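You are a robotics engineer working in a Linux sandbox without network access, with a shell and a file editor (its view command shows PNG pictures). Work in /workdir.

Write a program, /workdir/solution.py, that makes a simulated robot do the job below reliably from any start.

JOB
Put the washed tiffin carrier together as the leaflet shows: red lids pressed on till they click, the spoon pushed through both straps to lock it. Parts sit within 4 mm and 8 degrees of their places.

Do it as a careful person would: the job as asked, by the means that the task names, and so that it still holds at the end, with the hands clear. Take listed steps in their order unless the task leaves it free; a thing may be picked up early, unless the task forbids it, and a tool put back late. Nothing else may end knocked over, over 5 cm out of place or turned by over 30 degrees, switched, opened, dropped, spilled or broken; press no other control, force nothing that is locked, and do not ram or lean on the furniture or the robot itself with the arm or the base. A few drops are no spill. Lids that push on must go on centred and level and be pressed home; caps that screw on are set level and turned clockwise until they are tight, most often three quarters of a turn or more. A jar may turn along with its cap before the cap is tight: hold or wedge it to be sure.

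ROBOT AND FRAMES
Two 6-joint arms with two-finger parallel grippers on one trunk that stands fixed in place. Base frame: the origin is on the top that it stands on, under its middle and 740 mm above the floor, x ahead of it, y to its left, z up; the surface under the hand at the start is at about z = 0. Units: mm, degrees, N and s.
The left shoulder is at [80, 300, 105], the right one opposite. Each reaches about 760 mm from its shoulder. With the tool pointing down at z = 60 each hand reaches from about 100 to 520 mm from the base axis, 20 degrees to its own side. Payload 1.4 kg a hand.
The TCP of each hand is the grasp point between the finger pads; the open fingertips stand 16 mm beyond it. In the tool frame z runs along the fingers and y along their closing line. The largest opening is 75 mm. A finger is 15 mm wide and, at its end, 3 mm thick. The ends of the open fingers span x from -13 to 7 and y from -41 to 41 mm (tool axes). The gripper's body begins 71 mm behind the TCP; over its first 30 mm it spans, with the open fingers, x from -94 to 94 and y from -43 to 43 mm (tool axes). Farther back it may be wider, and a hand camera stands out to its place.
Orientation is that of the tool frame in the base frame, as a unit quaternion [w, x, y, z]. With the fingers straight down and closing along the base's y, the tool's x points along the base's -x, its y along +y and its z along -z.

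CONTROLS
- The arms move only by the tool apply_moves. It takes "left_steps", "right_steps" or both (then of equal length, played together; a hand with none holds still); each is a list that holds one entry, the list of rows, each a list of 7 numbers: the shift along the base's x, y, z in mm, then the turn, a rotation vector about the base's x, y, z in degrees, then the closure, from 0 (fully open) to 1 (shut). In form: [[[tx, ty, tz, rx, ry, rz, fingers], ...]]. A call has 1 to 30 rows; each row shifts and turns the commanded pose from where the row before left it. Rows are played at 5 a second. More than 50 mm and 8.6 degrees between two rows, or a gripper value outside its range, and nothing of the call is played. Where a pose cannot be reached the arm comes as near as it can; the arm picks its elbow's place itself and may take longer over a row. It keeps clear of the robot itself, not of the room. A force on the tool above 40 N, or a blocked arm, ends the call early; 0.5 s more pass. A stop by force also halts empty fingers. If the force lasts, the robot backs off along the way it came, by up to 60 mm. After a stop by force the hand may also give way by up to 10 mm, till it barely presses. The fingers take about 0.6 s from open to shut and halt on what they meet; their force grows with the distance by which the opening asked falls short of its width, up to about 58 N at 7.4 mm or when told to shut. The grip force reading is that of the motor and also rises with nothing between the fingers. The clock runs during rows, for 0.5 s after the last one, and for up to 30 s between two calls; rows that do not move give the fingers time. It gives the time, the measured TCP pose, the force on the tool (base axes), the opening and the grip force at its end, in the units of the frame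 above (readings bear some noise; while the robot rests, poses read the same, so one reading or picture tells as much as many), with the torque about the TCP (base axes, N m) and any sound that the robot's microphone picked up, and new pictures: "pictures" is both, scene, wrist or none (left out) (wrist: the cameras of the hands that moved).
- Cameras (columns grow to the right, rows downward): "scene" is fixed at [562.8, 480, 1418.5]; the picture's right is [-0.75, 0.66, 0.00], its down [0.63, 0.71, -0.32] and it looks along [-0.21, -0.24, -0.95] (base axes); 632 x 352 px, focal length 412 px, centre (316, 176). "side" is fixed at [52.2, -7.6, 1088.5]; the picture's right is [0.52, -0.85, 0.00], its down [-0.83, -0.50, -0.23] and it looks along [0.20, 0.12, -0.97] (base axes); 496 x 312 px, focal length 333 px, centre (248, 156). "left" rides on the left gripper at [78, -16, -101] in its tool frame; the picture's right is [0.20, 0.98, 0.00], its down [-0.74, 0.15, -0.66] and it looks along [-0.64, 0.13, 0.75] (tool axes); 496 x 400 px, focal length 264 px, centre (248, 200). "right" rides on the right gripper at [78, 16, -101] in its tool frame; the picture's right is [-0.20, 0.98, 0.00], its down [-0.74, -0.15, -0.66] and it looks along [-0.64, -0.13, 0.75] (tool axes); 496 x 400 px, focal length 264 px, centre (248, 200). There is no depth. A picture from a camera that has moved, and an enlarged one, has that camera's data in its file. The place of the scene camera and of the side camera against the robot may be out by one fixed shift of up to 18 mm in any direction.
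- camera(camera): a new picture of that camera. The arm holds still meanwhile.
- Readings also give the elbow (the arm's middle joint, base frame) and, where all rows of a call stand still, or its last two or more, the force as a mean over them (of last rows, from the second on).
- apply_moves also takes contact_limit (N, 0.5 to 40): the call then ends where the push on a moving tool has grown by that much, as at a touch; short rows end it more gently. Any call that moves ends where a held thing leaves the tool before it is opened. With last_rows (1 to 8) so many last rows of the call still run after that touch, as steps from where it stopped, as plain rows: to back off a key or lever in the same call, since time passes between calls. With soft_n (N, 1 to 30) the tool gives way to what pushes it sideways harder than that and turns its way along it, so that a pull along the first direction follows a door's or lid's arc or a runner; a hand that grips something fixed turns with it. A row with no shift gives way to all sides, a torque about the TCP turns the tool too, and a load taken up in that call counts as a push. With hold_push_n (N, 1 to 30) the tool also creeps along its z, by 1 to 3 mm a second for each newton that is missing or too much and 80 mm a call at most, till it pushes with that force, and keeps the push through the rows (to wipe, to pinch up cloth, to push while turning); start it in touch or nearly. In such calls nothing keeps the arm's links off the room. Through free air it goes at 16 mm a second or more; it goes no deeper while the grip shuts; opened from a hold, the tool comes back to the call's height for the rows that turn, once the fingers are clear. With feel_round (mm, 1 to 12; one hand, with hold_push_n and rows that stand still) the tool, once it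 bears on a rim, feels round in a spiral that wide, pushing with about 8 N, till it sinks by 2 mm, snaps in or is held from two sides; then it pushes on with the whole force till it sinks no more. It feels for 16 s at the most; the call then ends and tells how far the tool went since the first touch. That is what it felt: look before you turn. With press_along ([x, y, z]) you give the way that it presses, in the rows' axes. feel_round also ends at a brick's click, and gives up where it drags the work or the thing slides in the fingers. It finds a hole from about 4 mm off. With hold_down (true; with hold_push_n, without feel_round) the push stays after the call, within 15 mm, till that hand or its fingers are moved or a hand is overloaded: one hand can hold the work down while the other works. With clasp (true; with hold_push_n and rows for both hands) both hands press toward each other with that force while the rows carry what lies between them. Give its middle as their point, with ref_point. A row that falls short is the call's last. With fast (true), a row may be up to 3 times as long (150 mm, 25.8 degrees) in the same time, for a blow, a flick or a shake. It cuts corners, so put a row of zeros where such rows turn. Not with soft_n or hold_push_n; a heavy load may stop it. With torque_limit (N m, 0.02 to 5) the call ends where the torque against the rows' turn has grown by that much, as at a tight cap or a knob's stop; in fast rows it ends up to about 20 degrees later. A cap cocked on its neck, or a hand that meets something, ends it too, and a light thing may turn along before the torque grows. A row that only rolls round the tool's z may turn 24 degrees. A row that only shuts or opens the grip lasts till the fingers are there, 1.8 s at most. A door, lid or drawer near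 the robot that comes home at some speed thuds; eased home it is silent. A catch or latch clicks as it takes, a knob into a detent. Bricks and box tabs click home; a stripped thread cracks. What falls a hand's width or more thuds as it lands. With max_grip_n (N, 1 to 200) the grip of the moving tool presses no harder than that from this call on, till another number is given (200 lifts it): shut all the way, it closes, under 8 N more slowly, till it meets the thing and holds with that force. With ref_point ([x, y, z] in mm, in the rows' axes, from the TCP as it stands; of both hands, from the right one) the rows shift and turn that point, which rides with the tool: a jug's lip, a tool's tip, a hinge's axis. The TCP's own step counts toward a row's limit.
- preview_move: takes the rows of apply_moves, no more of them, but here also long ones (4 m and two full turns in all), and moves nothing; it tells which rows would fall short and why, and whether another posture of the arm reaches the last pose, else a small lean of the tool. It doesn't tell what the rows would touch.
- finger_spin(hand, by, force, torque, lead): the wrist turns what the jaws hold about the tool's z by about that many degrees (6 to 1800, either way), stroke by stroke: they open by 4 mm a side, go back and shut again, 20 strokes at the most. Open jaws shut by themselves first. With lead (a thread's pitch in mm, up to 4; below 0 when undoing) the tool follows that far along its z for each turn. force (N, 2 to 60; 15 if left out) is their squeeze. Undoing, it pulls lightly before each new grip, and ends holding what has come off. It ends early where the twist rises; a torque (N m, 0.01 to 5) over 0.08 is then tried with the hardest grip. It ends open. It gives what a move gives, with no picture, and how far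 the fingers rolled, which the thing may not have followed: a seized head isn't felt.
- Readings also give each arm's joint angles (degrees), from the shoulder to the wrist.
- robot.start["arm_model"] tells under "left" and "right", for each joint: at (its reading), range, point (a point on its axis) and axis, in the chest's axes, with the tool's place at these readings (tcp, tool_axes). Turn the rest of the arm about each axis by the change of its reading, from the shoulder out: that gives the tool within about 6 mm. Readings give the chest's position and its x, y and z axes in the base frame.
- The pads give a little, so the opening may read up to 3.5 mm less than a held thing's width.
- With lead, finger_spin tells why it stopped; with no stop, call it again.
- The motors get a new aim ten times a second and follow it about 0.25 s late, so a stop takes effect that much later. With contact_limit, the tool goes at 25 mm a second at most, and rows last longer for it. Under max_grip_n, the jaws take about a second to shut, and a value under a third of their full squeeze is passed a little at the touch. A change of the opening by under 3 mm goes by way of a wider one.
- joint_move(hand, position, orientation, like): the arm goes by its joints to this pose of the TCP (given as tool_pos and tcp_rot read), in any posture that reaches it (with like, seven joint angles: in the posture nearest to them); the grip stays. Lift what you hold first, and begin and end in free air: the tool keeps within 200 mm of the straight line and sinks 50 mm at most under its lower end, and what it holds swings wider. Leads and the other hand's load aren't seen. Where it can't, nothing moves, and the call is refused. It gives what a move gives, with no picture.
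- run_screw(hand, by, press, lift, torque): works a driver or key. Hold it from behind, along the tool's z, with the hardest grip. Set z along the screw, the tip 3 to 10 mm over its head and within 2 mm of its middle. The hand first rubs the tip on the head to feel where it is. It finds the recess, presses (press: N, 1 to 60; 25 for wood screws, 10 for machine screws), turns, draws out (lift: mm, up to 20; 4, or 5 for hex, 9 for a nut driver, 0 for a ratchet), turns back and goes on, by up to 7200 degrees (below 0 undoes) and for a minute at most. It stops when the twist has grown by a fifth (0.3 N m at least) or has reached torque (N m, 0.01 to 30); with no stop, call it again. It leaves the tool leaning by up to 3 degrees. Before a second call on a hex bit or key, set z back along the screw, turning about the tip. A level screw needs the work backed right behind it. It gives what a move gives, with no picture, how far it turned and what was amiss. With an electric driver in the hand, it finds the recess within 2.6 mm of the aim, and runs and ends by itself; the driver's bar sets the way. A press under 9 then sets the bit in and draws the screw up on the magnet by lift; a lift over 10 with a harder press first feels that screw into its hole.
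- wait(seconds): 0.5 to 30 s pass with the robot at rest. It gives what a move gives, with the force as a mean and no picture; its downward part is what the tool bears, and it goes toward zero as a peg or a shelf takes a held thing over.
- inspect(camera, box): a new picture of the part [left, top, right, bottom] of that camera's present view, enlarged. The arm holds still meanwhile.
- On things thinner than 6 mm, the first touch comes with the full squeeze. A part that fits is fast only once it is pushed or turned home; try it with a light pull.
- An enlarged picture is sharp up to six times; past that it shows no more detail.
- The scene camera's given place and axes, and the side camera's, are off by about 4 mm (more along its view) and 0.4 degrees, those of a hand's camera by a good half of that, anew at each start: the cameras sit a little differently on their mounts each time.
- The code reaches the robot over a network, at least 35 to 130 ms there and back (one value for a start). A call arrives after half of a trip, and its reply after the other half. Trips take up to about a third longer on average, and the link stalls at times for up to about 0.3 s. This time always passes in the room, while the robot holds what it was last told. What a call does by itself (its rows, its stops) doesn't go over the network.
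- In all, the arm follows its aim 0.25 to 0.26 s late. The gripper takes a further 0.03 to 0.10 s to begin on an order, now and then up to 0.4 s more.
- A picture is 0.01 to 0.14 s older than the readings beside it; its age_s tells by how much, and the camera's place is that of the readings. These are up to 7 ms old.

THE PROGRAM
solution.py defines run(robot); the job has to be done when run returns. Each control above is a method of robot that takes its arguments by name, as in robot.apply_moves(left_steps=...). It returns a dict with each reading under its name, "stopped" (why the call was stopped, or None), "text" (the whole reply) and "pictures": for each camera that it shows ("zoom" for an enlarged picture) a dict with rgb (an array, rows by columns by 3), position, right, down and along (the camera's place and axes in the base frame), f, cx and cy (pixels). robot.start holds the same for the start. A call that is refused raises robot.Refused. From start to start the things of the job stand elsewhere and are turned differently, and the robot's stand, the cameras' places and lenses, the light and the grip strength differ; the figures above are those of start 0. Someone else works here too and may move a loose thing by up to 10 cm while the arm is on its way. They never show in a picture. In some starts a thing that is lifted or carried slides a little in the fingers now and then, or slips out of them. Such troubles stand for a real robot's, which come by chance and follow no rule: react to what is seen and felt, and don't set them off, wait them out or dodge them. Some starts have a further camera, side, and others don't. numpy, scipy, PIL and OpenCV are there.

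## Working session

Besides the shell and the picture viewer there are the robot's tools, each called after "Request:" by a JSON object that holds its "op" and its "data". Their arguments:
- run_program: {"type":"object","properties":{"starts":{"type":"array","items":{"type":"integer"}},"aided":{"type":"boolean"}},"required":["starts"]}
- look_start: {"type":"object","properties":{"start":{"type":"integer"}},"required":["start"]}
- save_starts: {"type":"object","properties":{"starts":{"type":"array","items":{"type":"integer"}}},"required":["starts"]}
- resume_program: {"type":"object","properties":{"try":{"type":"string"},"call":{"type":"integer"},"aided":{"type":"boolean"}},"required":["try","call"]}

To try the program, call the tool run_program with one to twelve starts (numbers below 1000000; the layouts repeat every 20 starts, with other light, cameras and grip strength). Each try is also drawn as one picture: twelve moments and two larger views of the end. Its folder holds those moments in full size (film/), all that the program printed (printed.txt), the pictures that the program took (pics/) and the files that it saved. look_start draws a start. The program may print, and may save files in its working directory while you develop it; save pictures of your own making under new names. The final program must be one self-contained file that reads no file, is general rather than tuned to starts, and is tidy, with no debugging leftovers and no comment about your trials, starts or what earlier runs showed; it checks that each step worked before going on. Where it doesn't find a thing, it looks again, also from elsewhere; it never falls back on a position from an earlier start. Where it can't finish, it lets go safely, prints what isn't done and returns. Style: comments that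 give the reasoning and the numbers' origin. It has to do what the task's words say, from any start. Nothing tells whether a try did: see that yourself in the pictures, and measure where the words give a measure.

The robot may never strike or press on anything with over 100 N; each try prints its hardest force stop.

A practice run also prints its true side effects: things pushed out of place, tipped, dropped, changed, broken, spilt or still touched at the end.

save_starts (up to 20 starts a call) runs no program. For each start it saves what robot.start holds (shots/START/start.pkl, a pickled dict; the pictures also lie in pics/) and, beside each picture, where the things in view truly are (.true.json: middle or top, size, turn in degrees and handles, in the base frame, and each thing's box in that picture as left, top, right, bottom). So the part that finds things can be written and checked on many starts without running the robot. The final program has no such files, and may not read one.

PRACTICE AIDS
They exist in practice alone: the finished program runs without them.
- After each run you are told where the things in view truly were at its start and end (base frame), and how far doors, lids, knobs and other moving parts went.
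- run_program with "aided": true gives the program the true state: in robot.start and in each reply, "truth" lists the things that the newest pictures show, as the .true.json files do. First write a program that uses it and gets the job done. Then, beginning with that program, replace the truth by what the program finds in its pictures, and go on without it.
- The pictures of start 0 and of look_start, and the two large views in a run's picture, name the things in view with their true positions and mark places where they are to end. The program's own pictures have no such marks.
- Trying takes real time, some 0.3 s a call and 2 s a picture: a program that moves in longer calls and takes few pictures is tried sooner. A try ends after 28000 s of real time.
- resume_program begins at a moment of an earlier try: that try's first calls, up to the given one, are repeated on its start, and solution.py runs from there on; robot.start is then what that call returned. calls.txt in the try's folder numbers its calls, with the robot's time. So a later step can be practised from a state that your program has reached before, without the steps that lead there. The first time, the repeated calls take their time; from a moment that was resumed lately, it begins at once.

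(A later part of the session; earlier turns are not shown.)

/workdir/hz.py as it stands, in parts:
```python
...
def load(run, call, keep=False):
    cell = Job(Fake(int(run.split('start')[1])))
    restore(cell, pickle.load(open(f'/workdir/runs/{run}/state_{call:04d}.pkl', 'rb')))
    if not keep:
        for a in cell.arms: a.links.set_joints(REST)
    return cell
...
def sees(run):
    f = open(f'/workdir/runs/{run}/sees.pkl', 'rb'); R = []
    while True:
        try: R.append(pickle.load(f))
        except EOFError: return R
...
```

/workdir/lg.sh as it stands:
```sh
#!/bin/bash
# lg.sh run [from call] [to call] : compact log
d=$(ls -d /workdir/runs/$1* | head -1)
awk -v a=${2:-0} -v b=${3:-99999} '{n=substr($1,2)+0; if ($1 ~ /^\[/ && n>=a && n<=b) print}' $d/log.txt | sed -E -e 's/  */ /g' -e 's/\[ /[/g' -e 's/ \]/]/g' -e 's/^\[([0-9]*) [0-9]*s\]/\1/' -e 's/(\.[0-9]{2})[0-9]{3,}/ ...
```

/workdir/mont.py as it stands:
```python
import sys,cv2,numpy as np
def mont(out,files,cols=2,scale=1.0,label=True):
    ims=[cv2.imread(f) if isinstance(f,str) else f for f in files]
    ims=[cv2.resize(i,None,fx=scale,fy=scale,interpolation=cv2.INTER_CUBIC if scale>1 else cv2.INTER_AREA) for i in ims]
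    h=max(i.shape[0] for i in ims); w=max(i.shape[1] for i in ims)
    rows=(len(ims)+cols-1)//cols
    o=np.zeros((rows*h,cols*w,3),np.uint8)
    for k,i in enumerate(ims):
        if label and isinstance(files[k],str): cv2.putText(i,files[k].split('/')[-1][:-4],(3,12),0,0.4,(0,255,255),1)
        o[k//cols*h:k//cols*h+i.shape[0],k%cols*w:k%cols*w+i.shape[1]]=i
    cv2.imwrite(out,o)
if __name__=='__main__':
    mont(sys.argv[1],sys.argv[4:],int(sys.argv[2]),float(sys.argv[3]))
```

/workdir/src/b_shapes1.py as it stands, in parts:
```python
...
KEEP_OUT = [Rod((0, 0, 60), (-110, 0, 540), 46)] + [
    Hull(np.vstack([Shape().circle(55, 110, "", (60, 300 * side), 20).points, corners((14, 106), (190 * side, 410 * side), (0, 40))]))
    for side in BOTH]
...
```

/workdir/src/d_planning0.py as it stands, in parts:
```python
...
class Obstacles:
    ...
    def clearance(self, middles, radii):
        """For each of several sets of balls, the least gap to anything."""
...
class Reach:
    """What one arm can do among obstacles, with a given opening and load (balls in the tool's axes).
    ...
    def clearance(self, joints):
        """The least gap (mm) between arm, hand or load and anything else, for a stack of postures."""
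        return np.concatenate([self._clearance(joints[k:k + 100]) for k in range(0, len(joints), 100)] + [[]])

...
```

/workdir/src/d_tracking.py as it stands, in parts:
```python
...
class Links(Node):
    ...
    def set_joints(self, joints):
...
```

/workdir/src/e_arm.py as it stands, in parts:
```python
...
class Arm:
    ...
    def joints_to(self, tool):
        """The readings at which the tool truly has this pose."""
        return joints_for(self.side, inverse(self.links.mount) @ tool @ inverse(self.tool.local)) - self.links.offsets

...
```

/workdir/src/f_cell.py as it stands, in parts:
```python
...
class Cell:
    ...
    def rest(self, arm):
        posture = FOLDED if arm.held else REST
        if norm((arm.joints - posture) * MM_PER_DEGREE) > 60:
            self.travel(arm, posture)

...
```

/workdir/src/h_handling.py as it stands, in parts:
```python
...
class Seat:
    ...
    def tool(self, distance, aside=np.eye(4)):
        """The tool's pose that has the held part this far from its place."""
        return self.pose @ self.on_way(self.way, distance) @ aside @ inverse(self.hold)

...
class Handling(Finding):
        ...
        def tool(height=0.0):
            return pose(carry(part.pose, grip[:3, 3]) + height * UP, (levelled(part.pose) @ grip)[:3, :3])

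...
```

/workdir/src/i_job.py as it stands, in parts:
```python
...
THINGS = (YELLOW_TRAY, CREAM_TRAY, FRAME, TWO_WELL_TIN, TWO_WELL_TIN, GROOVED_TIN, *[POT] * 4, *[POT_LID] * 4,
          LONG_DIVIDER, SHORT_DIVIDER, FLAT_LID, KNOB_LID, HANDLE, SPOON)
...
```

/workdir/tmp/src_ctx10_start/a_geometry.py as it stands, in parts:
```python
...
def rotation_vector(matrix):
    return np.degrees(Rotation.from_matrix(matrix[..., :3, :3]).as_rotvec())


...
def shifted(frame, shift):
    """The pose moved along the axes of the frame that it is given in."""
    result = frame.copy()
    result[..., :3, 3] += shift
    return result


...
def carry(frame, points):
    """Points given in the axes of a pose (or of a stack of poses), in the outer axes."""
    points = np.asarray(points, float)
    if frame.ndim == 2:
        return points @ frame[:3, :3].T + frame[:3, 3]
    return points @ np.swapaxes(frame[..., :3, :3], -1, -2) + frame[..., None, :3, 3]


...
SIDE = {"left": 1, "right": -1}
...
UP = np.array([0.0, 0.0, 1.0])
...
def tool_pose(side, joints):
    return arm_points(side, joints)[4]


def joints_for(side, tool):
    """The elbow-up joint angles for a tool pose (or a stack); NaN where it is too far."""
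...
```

View /workdir/tmp/a.png

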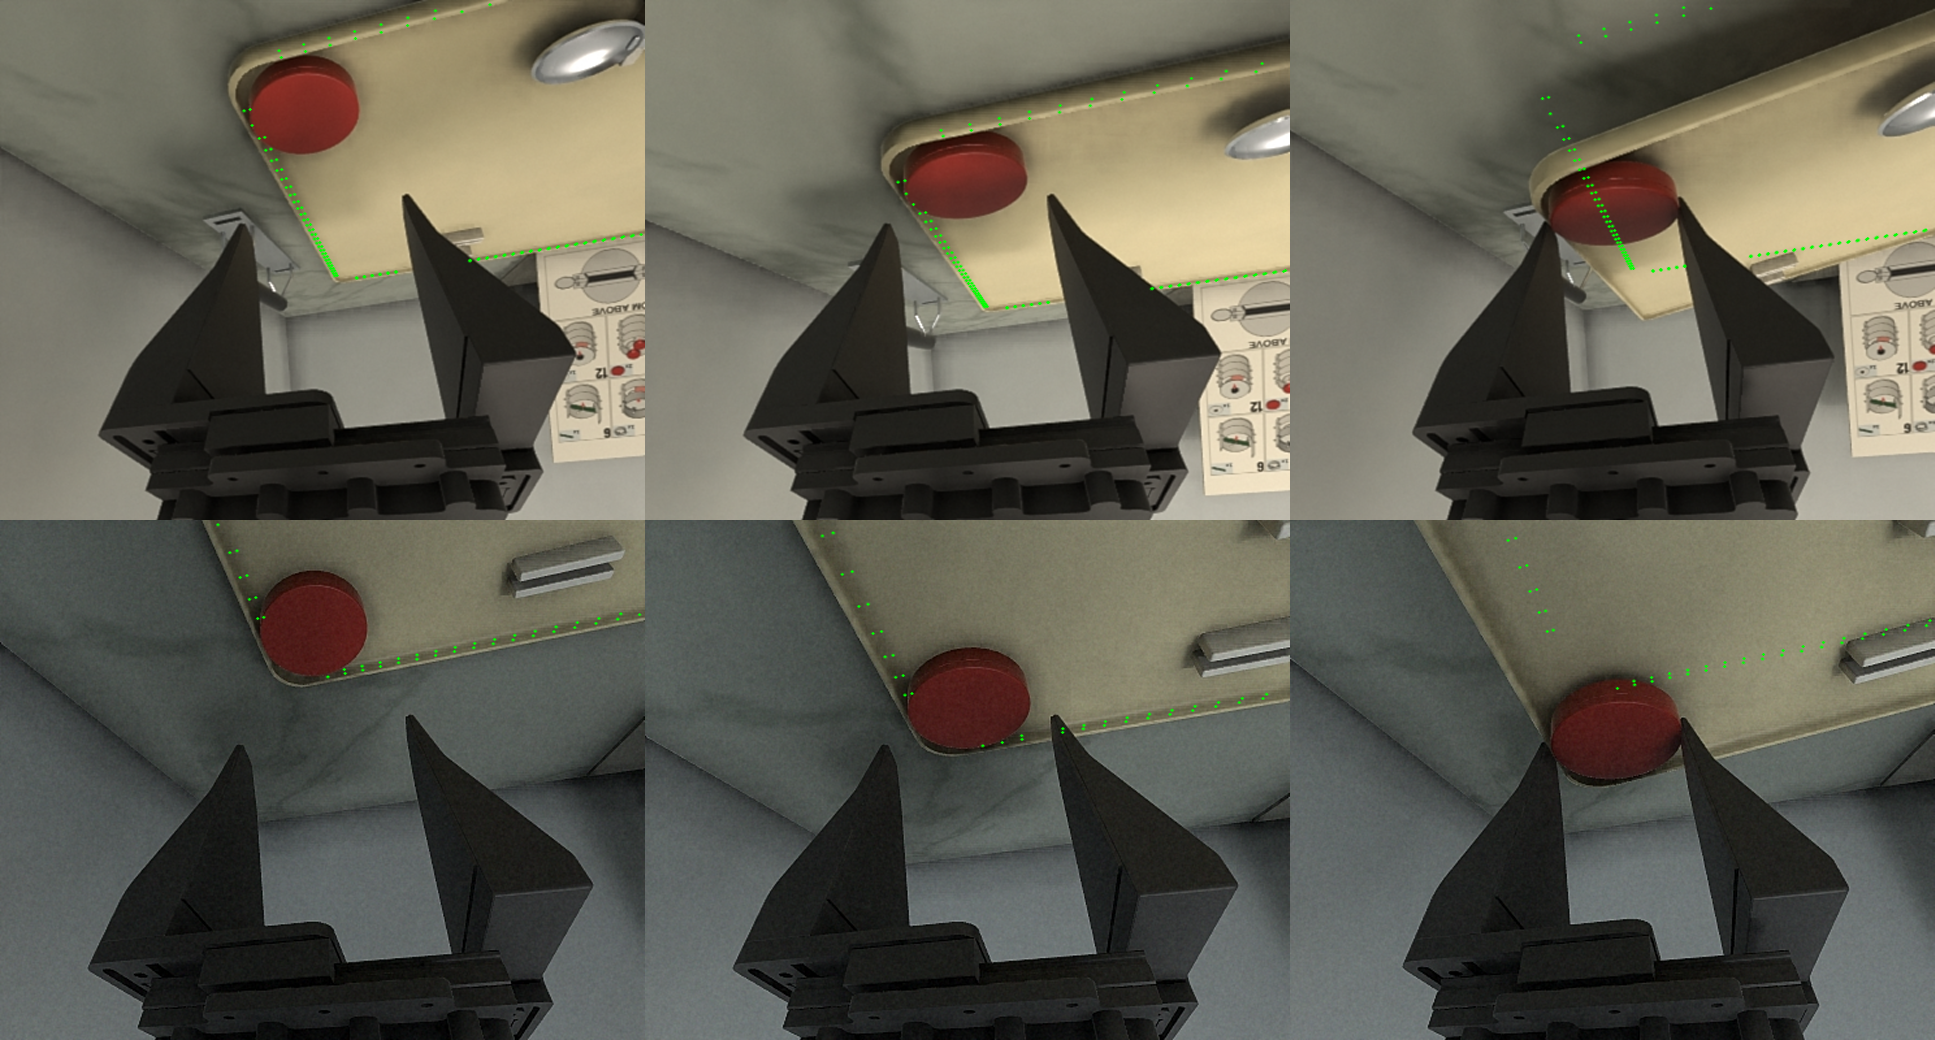

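```bash
cd /workdir && W=170 ./lg.sh 027_start50 160 282 | grep -E "fetch|reply|move|found"; W=150 ./lg.sh 027_start50 165 180; python3 - <<'EOF'
from hz import *
R = sees('027_start50')
for r in R:
    if r['n'] > 165: print(r['n'], r['joints']['left'].round(), r['pose'][:3,3].round())
import re, collections
W = collections.defaultdict(list)
for f in glob.glob('/workdir/runs/02[57]*/log.txt'):
    k = None
    for l in open(f):
        if 'PICK' in l: k = l.split('PICK')[1].split(None, 1)[1].strip()
        if '   width' in l: W[k].append(float(l.split()[-1]))
for k, v in W.items(): print(k, len(v), np.percentile(v, [0, 5, 50, 95, 100]))
EOF
```

```text
162 fetch pot left lack 2.12 seat [2.7 -4.24] [62.23 -159.66 0.] tilt 20.00 [0.32 3.06 38.43]
162 move pot left 0.0 [190. 100. 0.] 0.0 0
178 reply {'left hand out of reach, approached as far as the arm can': "row 2 (row 2: the arm would meet the robot's body; short by 4.0 mm and 0.0 degrees)"}
181 fetch pot left lack 2.03 seat [2.63 -4.3] [62.36 -158.1 0.03] tilt 20.00 [0.95 2.93 38.43]
181 move pot left 0.0 [190. 100. 0.] 0.0 0
191 reply {'left hand out of reach, approached as far as the arm can': "row 2 (row 2: the arm would meet the robot's body; short by 4.0 mm and 0.0 degrees)"}
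194 fetch pot left lack 2.03 seat [2.64 -4.33] [62.44 -157.88 0.03] tilt 20.00 [0.95 2.93 38.43]
194 move pot left 0.0 [190. 100. 0.] 0.0 0
204 reply {'left hand out of reach, approached as far as the arm can': "row 1 (row 1: the arm would meet the robot's body; short by 5.0 mm and 0.0 degrees)"}
207 fetch pot left lack 2.08 seat [2.64 -4.34] [62.75 -157.62 0.02] tilt 20.00 [1.54 2.67 38.43]
207 move pot left 0.0 [190. 100. 0.] 0.0 0
217 reply {'left hand out of reach, approached as far as the arm can': "row 1 (row 1: the arm would meet the robot's body; short by 5.0 mm and 1.0 degrees)"}
220 fetch pot left lack 2.03 seat [2.65 -4.36] [62.99 -157.47 0.01] tilt 20.00 [1.54 2.67 38.43]
220 move pot left 0.0 [190. 100. 0.] 0.0 0
232 reply {'left hand out of reach, approached as far as the arm can': "row 2 (row 2: the arm would meet the robot's body; short by 5.0 mm and 0.0 degrees)"}
235 fetch pot left lack 2.07 seat [2.65 -4.36] [63.11 -157.6 0.01] tilt 20.00 [1.54 2.67 38.43]
235 move pot left 0.0 [190. 100. 0.] 0.0 0
251 reply {'left hand out of reach, approached as far as the arm can': "row 1 (row 1: the arm would meet the robot's body; short by 6.0 mm and 0.0 degrees)"}
254 fetch pot left lack 2.03 seat [2.65 -4.37] [63.08 -157.51 0.01] tilt 20.00 [1.54 2.67 38.43]
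254 move pot left 0.0 [190. 100. 0.] 0.0 0
265 reply {'left hand out of reach, approached as far as the arm can': "row 2 (row 2: the arm would meet the robot's body; short by 5.0 mm and 0.0 degrees)"}
268 fetch pot left lack 2.03 seat [2.64 -4.36] [63.2 -157.46 0.] tilt 20.00 [1.54 2.67 38.43]
268 move pot left 0.0 [190. 100. 0.] 0.0 0
278 reply {'left hand out of reach, approached as far as the arm can': "row 2 (row 2: the arm would meet the robot's body; short by 5.0 mm and 0.0 degrees)"}
167 see 167 pot: OK 0.98/3/187 [0.3 1. 1.6 -0.4 0.1 -0.] sd [2.2 2. 1.5]
168 glide l z=93.4 miss [-2. -0.8 2.7] 0.7 F [0. -7. 1.] 
169 glide l z=93.4 miss [-1. 0.1 0.3] 0.8 F [1. 1. -2.] 
170 glide l z=80.7 miss [-1.6 -0.9 0.3] 0.5 F [-0. -4. 1.] 
171 glide l z=68.0 miss [-0.8 0. -2.3] 0.5 F [0. 1. 2.] 
172 glide l z=55.2 miss [-0.3 -0.2 -1.3] 0.6 F [-0. 0. 2.] 
174 see 174 pot: OK 0.99/1/187 [-0. 0.2 1. -0.2 0. -0.] sd [0.6 0.9 1.]
175 glide l z=55.3 miss [0.9 0.8 -0.6] 0.5 F [-0. 0. -0.] 
176 glide l z=55.3 miss [0.4 0.8 -0.5] 0.6 F [-0. -1. 2.] 
177 glide l z=45.9 miss [-0.1 -0.4 -0.1] 0.4 F [0. 0. 2.] 
178 reply {'left hand out of reach, approached as far as the arm can': "row 2 (row 2: the arm would meet the robot's body; short by 4.0 mm and 0.0 deg
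178 glide l z=36.5 miss [0. 1. -4.8] 0.5 F [1. 1. 3.] left hand out of reach, approached as far as the arm can
178 TROUBLE the fingers met something on their way to the pot
180 glide l z=59.7 miss [3.4 2.9 0.2] 0.7 F [0. 6. -2.] 
167 [90. 31. 69. 55. 85. -5.] [  62. -158.    0.]
174 [90. 31. 78. 47. 85. -5.] [  62. -158.    0.]
185 [ 90.  32.  69.  57.  81. -18.] [  62. -158.    0.]
197 [ 90.  32.  67.  58.  81. -17.] [  63. -158.    0.]
203 [ 90.  31.  78.  48.  81. -17.] [  63. -158.    0.]
210 [ 89.  31.  68.  57.  81. -17.] [  63. -158.    0.]
215 [ 90.  32.  77.  48.  81. -17.] [  63. -157.    0.]
224 [ 88.  22.  85.  41.  77. -17.] [  63. -157.    0.]
229 [ 88.  23.  93.  32.  77. -17.] [  63. -158.    0.]
239 [ 90.  31.  69.  56.  80. -17.] [  63. -158.    0.]
244 [ 90.  31.  77.  48.  81. -17.] [  63. -158.    0.]
258 [ 88.  22.  85.  40.  77. -16.] [  63. -157.    0.]
264 [ 88.  23.  92.  32.  78. -17.] [  63. -157.    0.]
271 [ 88.  22.  86.  40.  78. -17.] [  63. -157.    0.]
276 [ 89.  23.  92.  32.  78. -17.] [  63. -157.    0.]
frame 5 [2.7  2.72 2.9  2.9  2.9 ]
two-well tin 34 [2.2 2.2 2.4 3.1 3.2]
pot 78 [42.3 42.5 43.4 43.8 46.2]
red lid 71 [49.7 49.8 50.1 50.4 53.2]
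deep tin 20 [2.1 2.2 2.5 2.9 3. ]
long divider 34 [1.8  1.8  2.   2.03 2.1 ]
short divider 23 [1.6  1.71 1.9  2.2  2.3 ]
flat lid 14 [13.9  13.9  14.15 14.37 14.5 ]
knobbed lid 9 [29.7  29.78 30.   30.1  30.1 ]
handle 11 [14.5 14.6 14.7 14.8 14.8]
spoon 12 [ 7.7   7.87 24.85 25.25 25.3 ]
```

```bash
cd /workdir && cat e13.py | head -50; ls runs/026*; head -c 2500 runs/026*/printed.txt; grep -h "robot's body" runs/02[0-7]*/log.txt | cut -c1-200 | sort | uniq | head -30
```

```text
def run(robot):
    cell = Job(Spy(robot)); out = []; shots = []
    try:
        left, right = cell.arms
        for arm in cell.arms: cell.rest(arm)
        cell.hazards = [Placed(Hull(corners((150, 700), (-700, 700), (0, 200))), np.eye(4)), Placed(Hull(corners((-500, 700), (-900, -440), (0, 900))), np.eye(4)),
                        Placed(Hull(corners((520, 900), (-700, 700), (0, 900))), np.eye(4))]
        def look(spot, sight, far):
            sight = unit(np.array(sight, float)); right_ = unit(np.cross(sight, UP)); down = np.cross(sight, right_)
            best = None
            for roll in range(0, 360, 30):
                cam = pose(spot - far * sight, np.stack([right_, down, sight], 1) @ rotation((0, 0, roll)))
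                q = left.joints_to(cam @ inverse(left.camera.local))
                if joint_room(q) > 3 and cell.reach_on_the_way(left).clearance(q[None])[0] > 25 and (best is None or joint_room(q) > joint_room(best)): best = q
            if best is None: say('no view', spot, sight); return
            cell.travel(left, best); cell.pause(); p = cell.snap('left')
            shots.append(dict(rgb=p.rgb, f=p.f, centre=p.centre, cam=left.camera.pose, q=right.joints))
        for q, views in (((25, 0, 65, 75, 90, 0), [((0.4, -1, 0), 330), ((0.0, -1, -0.3), 330)]), ((75, -10, 70, 80, 90, 0), [((-0.3, -1, 0), 300), ((-1, -0.6, 0), 260), ((-0.5, -1, -0.6), 260)]),
                         ((60, -10, 70, 30, 136, 76), [((0, -1, 0), 330), ((-0.5, -1, -0.3), 330)])):
            cell.rest(left); cell.travel(right, np.array(q, float)); cell.pause()
            for sight, far in views: look(arm_points(-1, right.joints)[3], sight, far)
            for name in cell.posts:
                px = cell.lenses[name].pixels(carry(inverse(cell.lenses[name].frame), arm_points(-1, right.joints)[3]))
                size = np.array([cell.lenses[name].width, cell.lenses[name].height]); c = np.clip(px - size / 6, 0, size * 2 / 3); p = cell.snap(name, [*c, *(c + size / 3)])
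                shots.append(dict(rgb=p.rgb, f=p.f, centre=p.centre, cam=p.frame, q=right.joints))
        cell.rest(left); cell.rest(right)
        look(np.array([60, -300, 90.]), (-0.4, -1, -0.5), 420); look(np.array([60, -300, 300.]), (-0.3, -1, 0), 450); cell.rest(left)
        pickle.dump(shots, open('shots.pkl', 'wb'))
        rng = np.random.default_rng(1); cell.hazards = []
        def preview(arm, qs):
            tools = tool_pose(arm.side, qs)
            turns = rotation_vector(tools[1:, :3, :3] @ np.swapaxes(tools[:-1, :3, :3], 1, 2))
            rows = [[*s, 0.0] for s in np.hstack([np.diff(tools[:, :3, 3], axis=0), turns]).round(4).tolist()]
            try: r = robot.preview_move(**{f'{arm.name}_steps': [rows]})
            except robot.Refused as e: r = dict(text=str(e))
            out.append((arm.side, qs, cell.other(arm).joints, r['text']))
        for k in range(300):
            arm = cell.arms[k % 2]
            while True:
                a, r = rng.uniform(-140, 140), rng.uniform(90, 210)
                spot = arm_foot(arm.side) * (1, 1, 0) + (r * np.cos(np.radians(a)), r * np.sin(np.radians(a)), rng.uniform(0, 40))
                tool = shifted(hand_turn(rng.uniform(0, 360), rng.uniform(-20, 52)), spot)
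                qs = joints_for(arm.side, np.array([shifted(tool, h * UP) for h in np.linspace(110, 0, 22)]))
                if joint_room(qs).min() > 2 and cell.reach_on_the_way(arm).clearance(qs[:1])[0] > 25: break
            preview(arm, np.vstack([np.linspace(arm.aim, qs[0], 10)[:-1], qs]))
        for q in ((60, 20, 90, 60, 90, 0), (55, 10, 90, 30, 120, 60), (70, 10, 80, 80, 60, -50)):
            cell.travel(right, np.array(q, float)); reach = cell.reach_on_the_way(left)
            for k in range(70):
                while True:
                    spot = arm_points(-1, right.joints)[3] + rng.normal(size=3) * 110
calls.txt
film
film.png
log.txt
pics
printed.txt
probe.pkl
shots.pkl
solution.py
[1106 1396s]   reply {'right hand out of reach, approached as far as the arm can': "row 1 (row 1: the arm would meet the robot's body; short by 4.0 mm and 0.0 degrees)"}
[1121 1410s]   reply {'right hand out of reach, approached as far as the arm can': "row 2 (row 2: the arm would meet the robot's body; short by 7.0 mm and 0.0 degrees)"}
[1139 1427s]   reply {'right hand out of reach, approached as far as the arm can': "row 1 (row 1: the arm would meet the robot's body; short by 4.0 mm and 0.0 degrees)"}
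[1156 1443s]   reply {'right hand out of reach, approached as far as the arm can': "row 2 (row 2: the arm would meet the robot's body; short by 6.0 mm and 0.0 degrees)"}
[1172 1459s]   reply {'right hand out of reach, approached as far as the arm can': "row 2 (row 2: the arm would meet the robot's body; short by 6.0 mm and 0.0 degrees)"}
[1187 1474s]   reply {'right hand out of reach, approached as far as the arm can': "row 2 (row 2: the arm would meet the robot's body; short by 6.0 mm and 0.0 degrees)"}
[1203 1490s]   reply {'right hand out of reach, approached as far as the arm can': "row 1 (row 1: the arm would meet the robot's body; short by 3.0 mm and 0.0 degrees)"}
[1220 1506s]   reply {'right hand out of reach, approached as far as the arm can': "row 2 (row 2: the arm would meet the robot's body; short by 6.0 mm and 0.0 degrees)"}
[178 238s]   reply {'left hand out of reach, approached as far as the arm can': "row 2 (row 2: the arm would meet the robot's body; short by 4.0 mm and 0.0 degrees)"}
[191 254s]   reply {'left hand out of reach, approached as far as the arm can': "row 2 (row 2: the arm would meet the robot's body; short by 4.0 mm and 0.0 degrees)"}
[204 268s]   reply {'left hand out of reach, approached as far as the arm can': "row 1 (row 1: the arm would meet the robot's body; short by 5.0 mm and 0.0 degrees)"}
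[217 281s]   reply {'left hand out of reach, approached as far as the arm can': "row 1 (row 1: the arm would meet the robot's body; short by 5.0 mm and 1.0 degrees)"}
[232 299s]   reply {'left hand out of reach, approached as far as the arm can': "row 2 (row 2: the arm would meet the robot's body; short by 5.0 mm and 0.0 degrees)"}
[251 322s]   reply {'left hand out of reach, approached as far as the arm can': "row 1 (row 1: the arm would meet the robot's body; short by 6.0 mm and 0.0 degrees)"}
[265 339s]   reply {'left hand out of reach, approached as far as the arm can': "row 2 (row 2: the arm would meet the robot's body; short by 5.0 mm and 0.0 degrees)"}
[278 353s]   reply {'left hand out of reach, approached as far as the arm can': "row 2 (row 2: the arm would meet the robot's body; short by 5.0 mm and 0.0 degrees)"}
[814 1025s]   reply {'right hand out of reach, approached as far as the arm can': "row 1 (row 1: the arm would meet the robot's body; short by 4.0 mm and 0.0 degrees)"}
[828 1038s]   reply {'right hand out of reach, approached as far as the arm can': "row 1 (row 1: the arm would meet the robot's body; short by 3.0 mm and 0.0 degrees)"}
[843 1052s]   reply {'right hand out of reach, approached as far as the arm can': "row 1 (row 1: the arm would meet the robot's body; short by 3.0 mm and 0.0 degrees)"}
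[859 1067s]   reply {'right hand out of reach, approached as far as the arm can': "row 2 (row 2: the arm would meet the robot's body; short by 7.0 mm and 0.0 degrees)"}
[877 1084s]   reply {'right hand out of reach, approached as far as the arm can': "row 1 (row 1: the arm would meet the robot's body; short by 4.0 mm and 0.0 degrees)"}
[892 1098s]   reply {'right hand out of reach, approached as far as the arm can': "row 1 (row 1: the arm would meet the robot's body; short by 4.0 mm and 0.0 degrees)"}
[906 1111s]   reply {'right hand out of reach, approached as far as the arm can': "row 1 (row 1: the arm would meet the robot's body; short by 4.0 mm and 0.0 degrees)"}
[920 1124s]   reply {'right hand out of reach, approached as far as the arm can': "row 1 (row 1: the arm would meet the robot's body; short by 3.0 mm and 0.0 degrees)"}
```

```bash
cd /workdir && python3 - <<'EOF'
from hz import *
cell = load('027_start50', 162, True); arm = cell.arms[0]
R = [r for r in sees('027_start50') if r['n'] == 174][0]; arm.links.set_joints(R['joints']['left'])
print('errors', arm.links.errors)
T = shifted(arm.tool.pose, -14 * UP); q = arm.joints_to(T); print('true', T[:3, 3], 'read', tool_pose(1, q)[:3, 3])
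for k, z in enumerate(KEEP_OUT):
    print(k, Reach(1, arm.links.offsets, arm.links.mount, [z], 59).clearance(q[None]), Reach(1, np.zeros(6), np.eye(4), [z], 59).clearance(q[None]))
# all picks of all runs: clearance in read frame
for d in sorted(glob.glob('/workdir/runs/02[57]*')):
    run = os.path.basename(d); R = sees(run); log = open(d + '/log.txt').read().splitlines()
    for i, l in enumerate(log):
        if 'PICK' in l:
            n = int(l[1:].split()[0]); name = l.split('PICK')[1].split()[0]; kind = l.split(name)[1].strip(); rest = []
            for m in log[i + 1:]:
                if 'PICK' in m or 'PLACE' in m or 'TROUBLE' in m: break
                rest.append(m)
            ns = [int(m.split('see')[1].split()[0]) for m in rest if ' see ' in m]
            if not ns: continue
            r = [r for r in R if r['n'] == ns[-1]][-1]; zs = [float(m.split('z=')[1].split()[0]) for m in rest if 'glide' in m]; bad = any("robot's body" in m for m in rest)
            z0 = [float(m.split('z=')[1].split()[0]) for m in rest if 'glide' in m and int(m[1:].split()[0]) < ns[-1]]
            if not z0: continue
            s = SIDE[name]; q = joints_for(s, shifted(tool_pose(s, r['joints'][name]), (min(zs) - z0[-1]) * UP))
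            w = [k for k in THINGS if k.name == kind][0].width + 14
            c = [Reach(s, np.zeros(6), np.eye(4), [z], w).obstacles.clearance(carry(tool_pose(s, q[None]), Reach(s, np.zeros(6), np.eye(4), [z], w).balls[:, :3]), Reach(s, np.zeros(6), np.eye(4), [z], w).balls[:, 3])[0] for z in KEEP_OUT]
            if min(c) < 25 or bad: print(run, n, name, kind, tool_pose(s, q)[:3, 3].round(), np.round(c), 'REFUSED' * bad)
EOF
```

```text
errors [ 0.35  0.72 -0.27  3.07  1.93  0.37  0.79  1.98 -0.55  0.   -0.96]
true [  62.89 -155.65   44.05] read [  46.76 -166.71   57.41]
0 [9.47] [4.57]
1 [12.98] [7.76]
2 [30.] [30.]
025_start21 152 left pot [66. 86. 41.] [10. 30. 30.] 
025_start21 197 left red lid [158. 122.  23.] [30. 30. 19.] 
025_start21 647 left two-well tin [282. 270.  55.] [30. 30. 15.] 
025_start23 188 right pot [ 57. -78.  40.] [ 2. 30. 30.] 
025_start24 122 right pot [118. -20.  40.] [10. 30. 30.] 
025_start25 246 left red lid [  74. -137.   26.] [30. 11. 30.] 
025_start25 295 left red lid [106. -56.  22.] [15. 30. 30.] 
025_start25 769 left two-well tin [254. 286.  56.] [30. 30. 17.] 
025_start25 966 left red lid [156.  48.  30.] [30. 30.  4.] 
025_start27 246 right red lid [  13. -153.   21.] [24. -6. 30.] 
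025_start27 645 left pot [ 110. -130.   36.] [30. 20. 30.] 
025_start27 799 right red lid [ 191. -435.   24.] [30. -6. 30.] REFUSED
025_start27 817 right red lid [ 189. -433.   23.] [30. -9. 30.] REFUSED
025_start27 831 right red lid [ 190. -433.   24.] [30. -8. 30.] REFUSED
025_start27 846 right red lid [ 189. -432.   24.] [30. -8. 30.] REFUSED
025_start27 862 right red lid [ 190. -433.   24.] [30. -8. 30.] REFUSED
025_start27 880 right red lid [ 190. -433.   24.] [30. -8. 30.] REFUSED
025_start27 895 right red lid [ 190. -432.   24.] [30. -9. 30.] REFUSED
025_start27 909 right red lid [ 190. -434.   23.] [30. -8. 30.] REFUSED
025_start28 142 left pot [146. 197.  41.] [30. 30. 23.] 
025_start28 185 left red lid [192. 111.  14.] [30. 30. -1.] 
025_start28 476 left short divider [130.  93.  36.] [17. 30. 30.] 
025_start28 1087 right handle [ 236. -367.   53.] [30. -1. 30.] REFUSED
025_start28 1109 right handle [ 238. -367.   53.] [30. -0. 30.] REFUSED
025_start28 1124 right handle [ 239. -368.   53.] [30.  1. 30.] REFUSED
025_start28 1142 right handle [ 237. -369.   52.] [30. -0. 30.] REFUSED
025_start28 1159 right handle [ 238. -367.   53.] [30. -0. 30.] REFUSED
025_start28 1175 right handle [ 238. -368.   52.] [30. -1. 30.] REFUSED
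025_start28 1190 right handle [ 239. -368.   52.] [30. -0. 30.] REFUSED
025_start28 1206 right handle [ 238. -368.   51.] [30. -1. 30.] REFUSED
025_start30 813 left short divider [105.  64.  60.] [-14.  30.  30.] 
025_start30 908 left short divider [109.  64.  61.] [-14.  30.  30.] 
025_start32 155 left pot [  78. -103.   46.] [19. 30. 30.] 
025_start32 198 left pot [ 151. -233.   52.] [30.  1. 30.] 
025_start32 280 left red lid [101. 109.  29.] [30. 30. 15.] 
025_start34 248 left red lid [102. 126.  23.] [30. 30.  1.] 
025_start34 695 left two-well tin [284. 273.  52.] [30. 30. 17.] 
025_start36 754 left pot [  14. -153.   38.] [30.  2. 30.] 
025_start36 1020 right spoon [ 176. -210.   29.] [30. 20. 30.] 
027_start41 202 left red lid [159. 123.  23.] [30. 30. 20.] 
027_start41 728 left two-well tin [283. 272.  54.] [30. 30. 15.] 
027_start41 1052 left pot [75. 90. 37.] [21. 30. 30.] 
027_start43 180 right pot [ 58. -79.  39.] [ 3. 30. 30.] 
027_start44 859 right pot [ 254. -288.   39.] [30. 18. 30.] 
027_start44 901 left pot [   6. -191.   49.] [30.  3. 30.] 
027_start44 1242 right spoon [ 185. -243.   28.] [30. 22. 30.] 
027_start44 1284 left spoon [147. -87.  32.] [-7. 30. 30.] 
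027_start47 154 right pot [  93. -155.   40.] [30.  5. 30.] 
027_start47 201 right red lid [ 249. -323.   22.] [30. 18. 30.] 
027_start47 252 right red lid [  14. -153.   20.] [30. -7. 30.] 
027_start47 668 right pot [131. -55.  28.] [27. 25. 30.] 
027_start47 821 right red lid [ 191. -434.   21.] [30.  3. 30.] 
027_start48 154 left pot [147. 196.  40.] [30. 30. 25.] 
027_start50 162 left pot [  47. -167.   53.] [ 4.  6. 30.] REFUSED
027_start50 194 left pot [  49. -165.   61.] [28.  7. 30.] REFUSED
027_start50 207 left pot [  49. -167.   64.] [29.  8. 30.] REFUSED
027_start50 220 left pot [  50. -162.   64.] [23. 11. 30.] REFUSED
027_start50 235 left pot [  48. -166.   63.] [28.  8. 30.] REFUSED
027_start50 254 left pot [  50. -163.   65.] [23. 10. 30.] REFUSED
027_start50 268 left pot [  48. -164.   65.] [22. 10. 30.] REFUSED
027_start52 265 left red lid [119. 113.  26.] [30. 30. 13.] 
027_start52 541 left long divider [89. 91. 61.] [14. 30. 30.] 
027_start54 329 left red lid [104. 125.  24.] [13. 30. 30.] 
027_start54 584 left short divider [130. 104.  40.] [18. 30. 30.] 
027_start54 720 left two-well tin [284. 273.  52.] [30. 30. 17.] 
027_start56 228 left red lid [111. -35.  21.] [ 5. 30. 30.] 
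027_start56 614 left two-well tin [198. 138.  52.] [30. 30. 14.] 
027_start56 674 right pot [ 240. -342.   45.] [30. 21. 30.] 
027_start56 722 right pot [ -18. -155.   48.] [28. 14. 30.] 
027_start56 1135 right spoon [ 174. -208.   30.] [30. 19. 30.] 
027_start56 1179 left spoon [152. -61.  21.] [ 6. 30. 30.] 
027_start59 105 right pot [ 264. -140.   39.] [30. 17. 30.] 
027_start59 658 left pot [ 136. -158.   42.] [30. 14. 30.] 
027_start59 710 left red lid [176.   7.  27.] [19. 30. 30.] 
```

```bash
cd /workdir && W=160 ./lg.sh 027_start52 420 485; W=160 ./lg.sh 027_start52 485 810 | grep -E "found|fetch|TROUBLE|PICK" | head -40
```

```text
420 glide l z=43.0 miss [-1.6 1.3 -3.2] 0.8 F [-4. 3. 11.] 
422 see 422 deep tin: OK 0.84/4/279 0.86/0/276 [0.2 0. 0.1 0. -0.4 0.1] sd [0.3 0.2 0.2]
422 see 422 two-well tin: OK 0.85/4/97 [0.1 0.9 -1.2 0.2 0. 0.1] sd [0.9 0.9 0.7]
422 enter 6 0 True [0.3 2.73 0.82 0.01] [-1.36 -2.37 0.3 -0.82 0.09 0.01]
425 glide l z=129.0 miss [-0.7 1. 3.5] 0.7 F [-0. -0. -3.] 
426 glide l z=159.0 miss [-1.4 0.9 1.4] 0.3 F [-2. 1. -3.] 
428 see 428 deep tin: OK 0.77/3/401 0.78/0/401 [-0.3 -0.7 0.9 -0.5 0. 0.6] sd [1.2 1.1 0.8]
428 after True [0.2 0.3 0.28 0.52]
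428 truth deep grooved tin [288.0, 140.0, 76.0] -90.0 1 [47.0, 106.0] belief [289.58 139.15 47.15] 90.4
428 PUT long divider cpu 47 MB 249
428 fetch long divider right lack 2.67 seat [-0.21 -2.88] [496.79 -180.9 4.] tilt 15.99 [-20.48 0. 35.31]
428 move long divider right 0.0 [130. 100. 0.] 0.0 0
428 PICK right long divider
433 see 433 long divider: OK 0.88/2/181 [-2.2 -1.3 -1.4 -0.1 0.1 0.2] sd [2.1 2.3 1.8]
434 glide r z=99.3 miss [2.9 2.1 5.7] 1.7 F [8. 3. 2.] 
435 glide r z=99.3 miss [0.4 0.2 2.8] 0.7 F [7. 2. 2.] 
436 glide r z=85.2 miss [3.4 1.3 3.7] 1.2 F [8. 2. 2.] 
437 glide r z=71.2 miss [1.3 -0.2 1.5] 0.7 F [7. 1. 2.] 
438 glide r z=57.1 miss [0.6 1.2 1.1] 0.5 F [7. 2. 0.] 
440 see 440 long divider: OK 0.94/1/191 [0.5 -0.6 -0.8 0. -0. -0.2] sd [1.5 0.8 1.6]
441 glide r z=57.1 miss [0.7 0.3 0.7] 0.2 F [8. 2. 1.] 
442 glide r z=42.3 miss [-1.4 -0.9 -1.7] 0.6 F [-0. -1. 2.] 
443 glide r z=39.3 miss [-1.6 -0.2 -2.3] 0.3 F [-2. -0. 2.] 
444 glide r z=39.3 miss [-0.7 -0.2 -1.] 0.2 F [-7. -1. -1.] 
446 glide r z=70.9 miss [-2.1 -0.2 -2.6] 0.5 F [-4. -1. -3.] 
447 glide r z=100.9 miss [-1.3 0.3 -0.6] 0.4 F [-8. -2. -3.] 
447 width 2.0
447 PLACE right long divider
449 see 449 long divider: OK 0.95/7/117 [1.4 0.8 -1. 1.4 -1.3 0.4] sd [2. 0.6 1.4]
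449 way 0 0 12.0
453 see 453 long divider: OK 0.92/6/115 [0.4 -0.4 -0.6 -0.5 -0.3 0.] sd [0.9 0.2 1.1]
454 glide r z=60.0 miss [2.9 3.4 6.7] 0.6 F [0. -3. -2.] 
455 glide r z=60.0 miss [1.6 -1.6 2.7] 1.2 F [-1. -6. -2.] 
456 glide r z=60.0 miss [0.8 1.7 3.2] 0.4 F [0. -3. -2.] 
457 glide r z=60.0 miss [0.8 2.5 3.9] 0.4 F [-0. 2. 1.] 
458 glide r z=60.0 miss [1.2 2.9 4.9] 0.6 F [-0. -6. -2.] 
459 glide r z=60.0 miss [1.2 2.8 5.8] 0.7 F [-0. -6. -2.] 
460 glide r z=42.0 miss [0.9 3.3 6.8] 0.9 F [-0. 1. 0.] 
461 glide r z=24.0 miss [0.2 0.5 3.9] 0.6 F [-1. -3. 1.] 
462 glide r z=6.0 miss [-0.5 2.2 2.3] 0.8 F [0. 2. 7.] 
464 see 464 long divider: OK 0.91/3/115 [0.3 -0.3 -0.5 -0.2 -0. -0.] sd [0.8 0.2 1.]
465 glide r z=6.0 miss [-0.3 1.5 2.2] 0.7 F [0. -5. -3.] 
466 glide r z=4.0 miss [0.1 1.2 0.8] 0.5 F [0. 5. 6.] 
467 glide r z=2.0 miss [0.3 0.8 -0.1] 0.2 F [-0. 2. 8.] 
468 glide r z=0.0 miss [0.9 0.9 -1.3] 0.2 F [0. -2. 10.] 
469 glide r z=-2.0 miss [-0.4 1.7 -2.6] 0.3 F [-2. -4. 16.] 
474 glide r z=65.4 miss [0.9 0.4 5.] 1.4 F [1. 0. -3.] 
475 glide r z=95.4 miss [3.2 1.1 5.4] 0.8 F [0. -1. -2.] 
477 see 477 long divider: OK 0.58/3/209 0.68/1/186 [-2.3 3.8 2. -2.5 -4.1 -0.3] sd [2.9 3. 1.5]
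477 after True [1.74 4.02 4.9 0.18]
477 fetch long divider left lack 0.0 seat [-0.19 -2.56] [128.11 103.02 1.74] tilt 9.99 [-31.56 0. 34.97]
477 PICK left long divider
482 see 482 long divider: NO 0.76/73/164 0.77/68/166 [-3.3 -0.9 4.1 4.2 0.7 -0.] sd [4.3 1.9 3.8]
482 TROUBLE the long divider isn't where it was
484 glide l z=116.3 miss [0.1 -0.3 -3.7] 0.7 F [0. 2. -2.] 
485 glide l z=136.3 miss [1. -1.4 -1.7] 0.8 F [0. 2. -2.] 
489 found long divider [133. 71. -0.] 0 0.59
489 fetch long divider right lack 2.36 seat [-0.19 -2.56] [132.61 71.25 -0.] tilt 15.99 [-20.48 0. 35.31]
489 PICK right long divider
493 TROUBLE the long divider isn't where it was
500 found long divider [124. 71. -0.] 0 0.59
500 fetch long divider left lack 1.18 seat [-0.19 -2.56] [123.94 71.26 -0.] tilt 6.99 [31.1 -0. 34.73]
500 PICK left long divider
505 TROUBLE the long divider isn't where it was
512 found long divider [129. 71. -0.] 0 0.58
512 fetch long divider right lack 2.36 seat [-0.19 -2.56] [129.35 71.31 -0.] tilt 15.99 [-20.48 0. 35.31]
512 PICK right long divider
516 TROUBLE the long divider isn't where it was
541 found long divider [130. 83. -0.] 167 0.73
541 fetch long divider left lack 0.0 seat [-0.19 -2.56] [129.71 82.8 -0.] tilt 9.99 [31.56 -0. 34.97]
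541 PICK left long divider
552 TROUBLE the long divider isn't where it was
559 found long divider [131. 103. -0.] -1 0.6
559 fetch long divider left lack 0.0 seat [-0.26 -2.51] [130.55 102.58 -0.] tilt 9.99 [-31.56 0. 34.97]
559 PICK left long divider
563 TROUBLE the long divider isn't where it was
570 found long divider [124. 71. 0.] 0 0.57
570 fetch long divider left lack 1.06 seat [-0.26 -2.5] [124.13 71.3 0.] tilt 6.99 [31.1 -0. 34.73]
570 PICK left long divider
582 TROUBLE the long divider isn't where it was
800 found long divider [131. 101. -0.] 0 0.56
800 fetch long divider left lack 0.0 seat [-0.33 -2.41] [130.77 100.76 -0.] tilt 9.99 [-31.56 0. 34.97]
800 PICK left long divider
805 TROUBLE the long divider isn't where it was
```

```bash
cd /workdir && S=1.3 C=3 python3 vs.py 027_start52 453 464 477 482; python3 - <<'EOF'
from hz import *
for r in sees('027_start52'):
    if r['n'] in (453, 464, 477): print(r['n'], r['joints']['right'].round(1), r['pose'][:3,3].round(1), rotation_vector(r['pose']))
EOF
sed -n 462,478p runs/027_start52/calls.txt
```

```text
453 [ 84.3  29.5  71.4  72.6 105.9  83.2] [126.5  96.8  53.5] [0.19 0.2  0.67]
464 [ 83.7  31.4  79.7  63.1 105.7  83.4] [130.9  97.8   3.1] [-0.72  0.44 -0.19]
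477 [ 84.7  27.2  75.   70.  106.   84.2] [128.1 103.    1.7] [-2.58 -4.17 -0.24]
462 591.0 s apply_moves
463 592.0 s wait
464 592.1 s camera
465 593.0 s apply_moves
466 593.9 s apply_moves
467 595.0 s apply_moves
468 595.7 s apply_moves
469 596.5 s apply_moves
470 597.3 s apply_moves
471 598.3 s apply_moves
472 599.5 s wait
473 600.6 s apply_moves
474 602.0 s apply_moves
475 603.6 s apply_moves
476 604.7 s wait
477 604.8 s camera
478 611.3 s apply_moves
```

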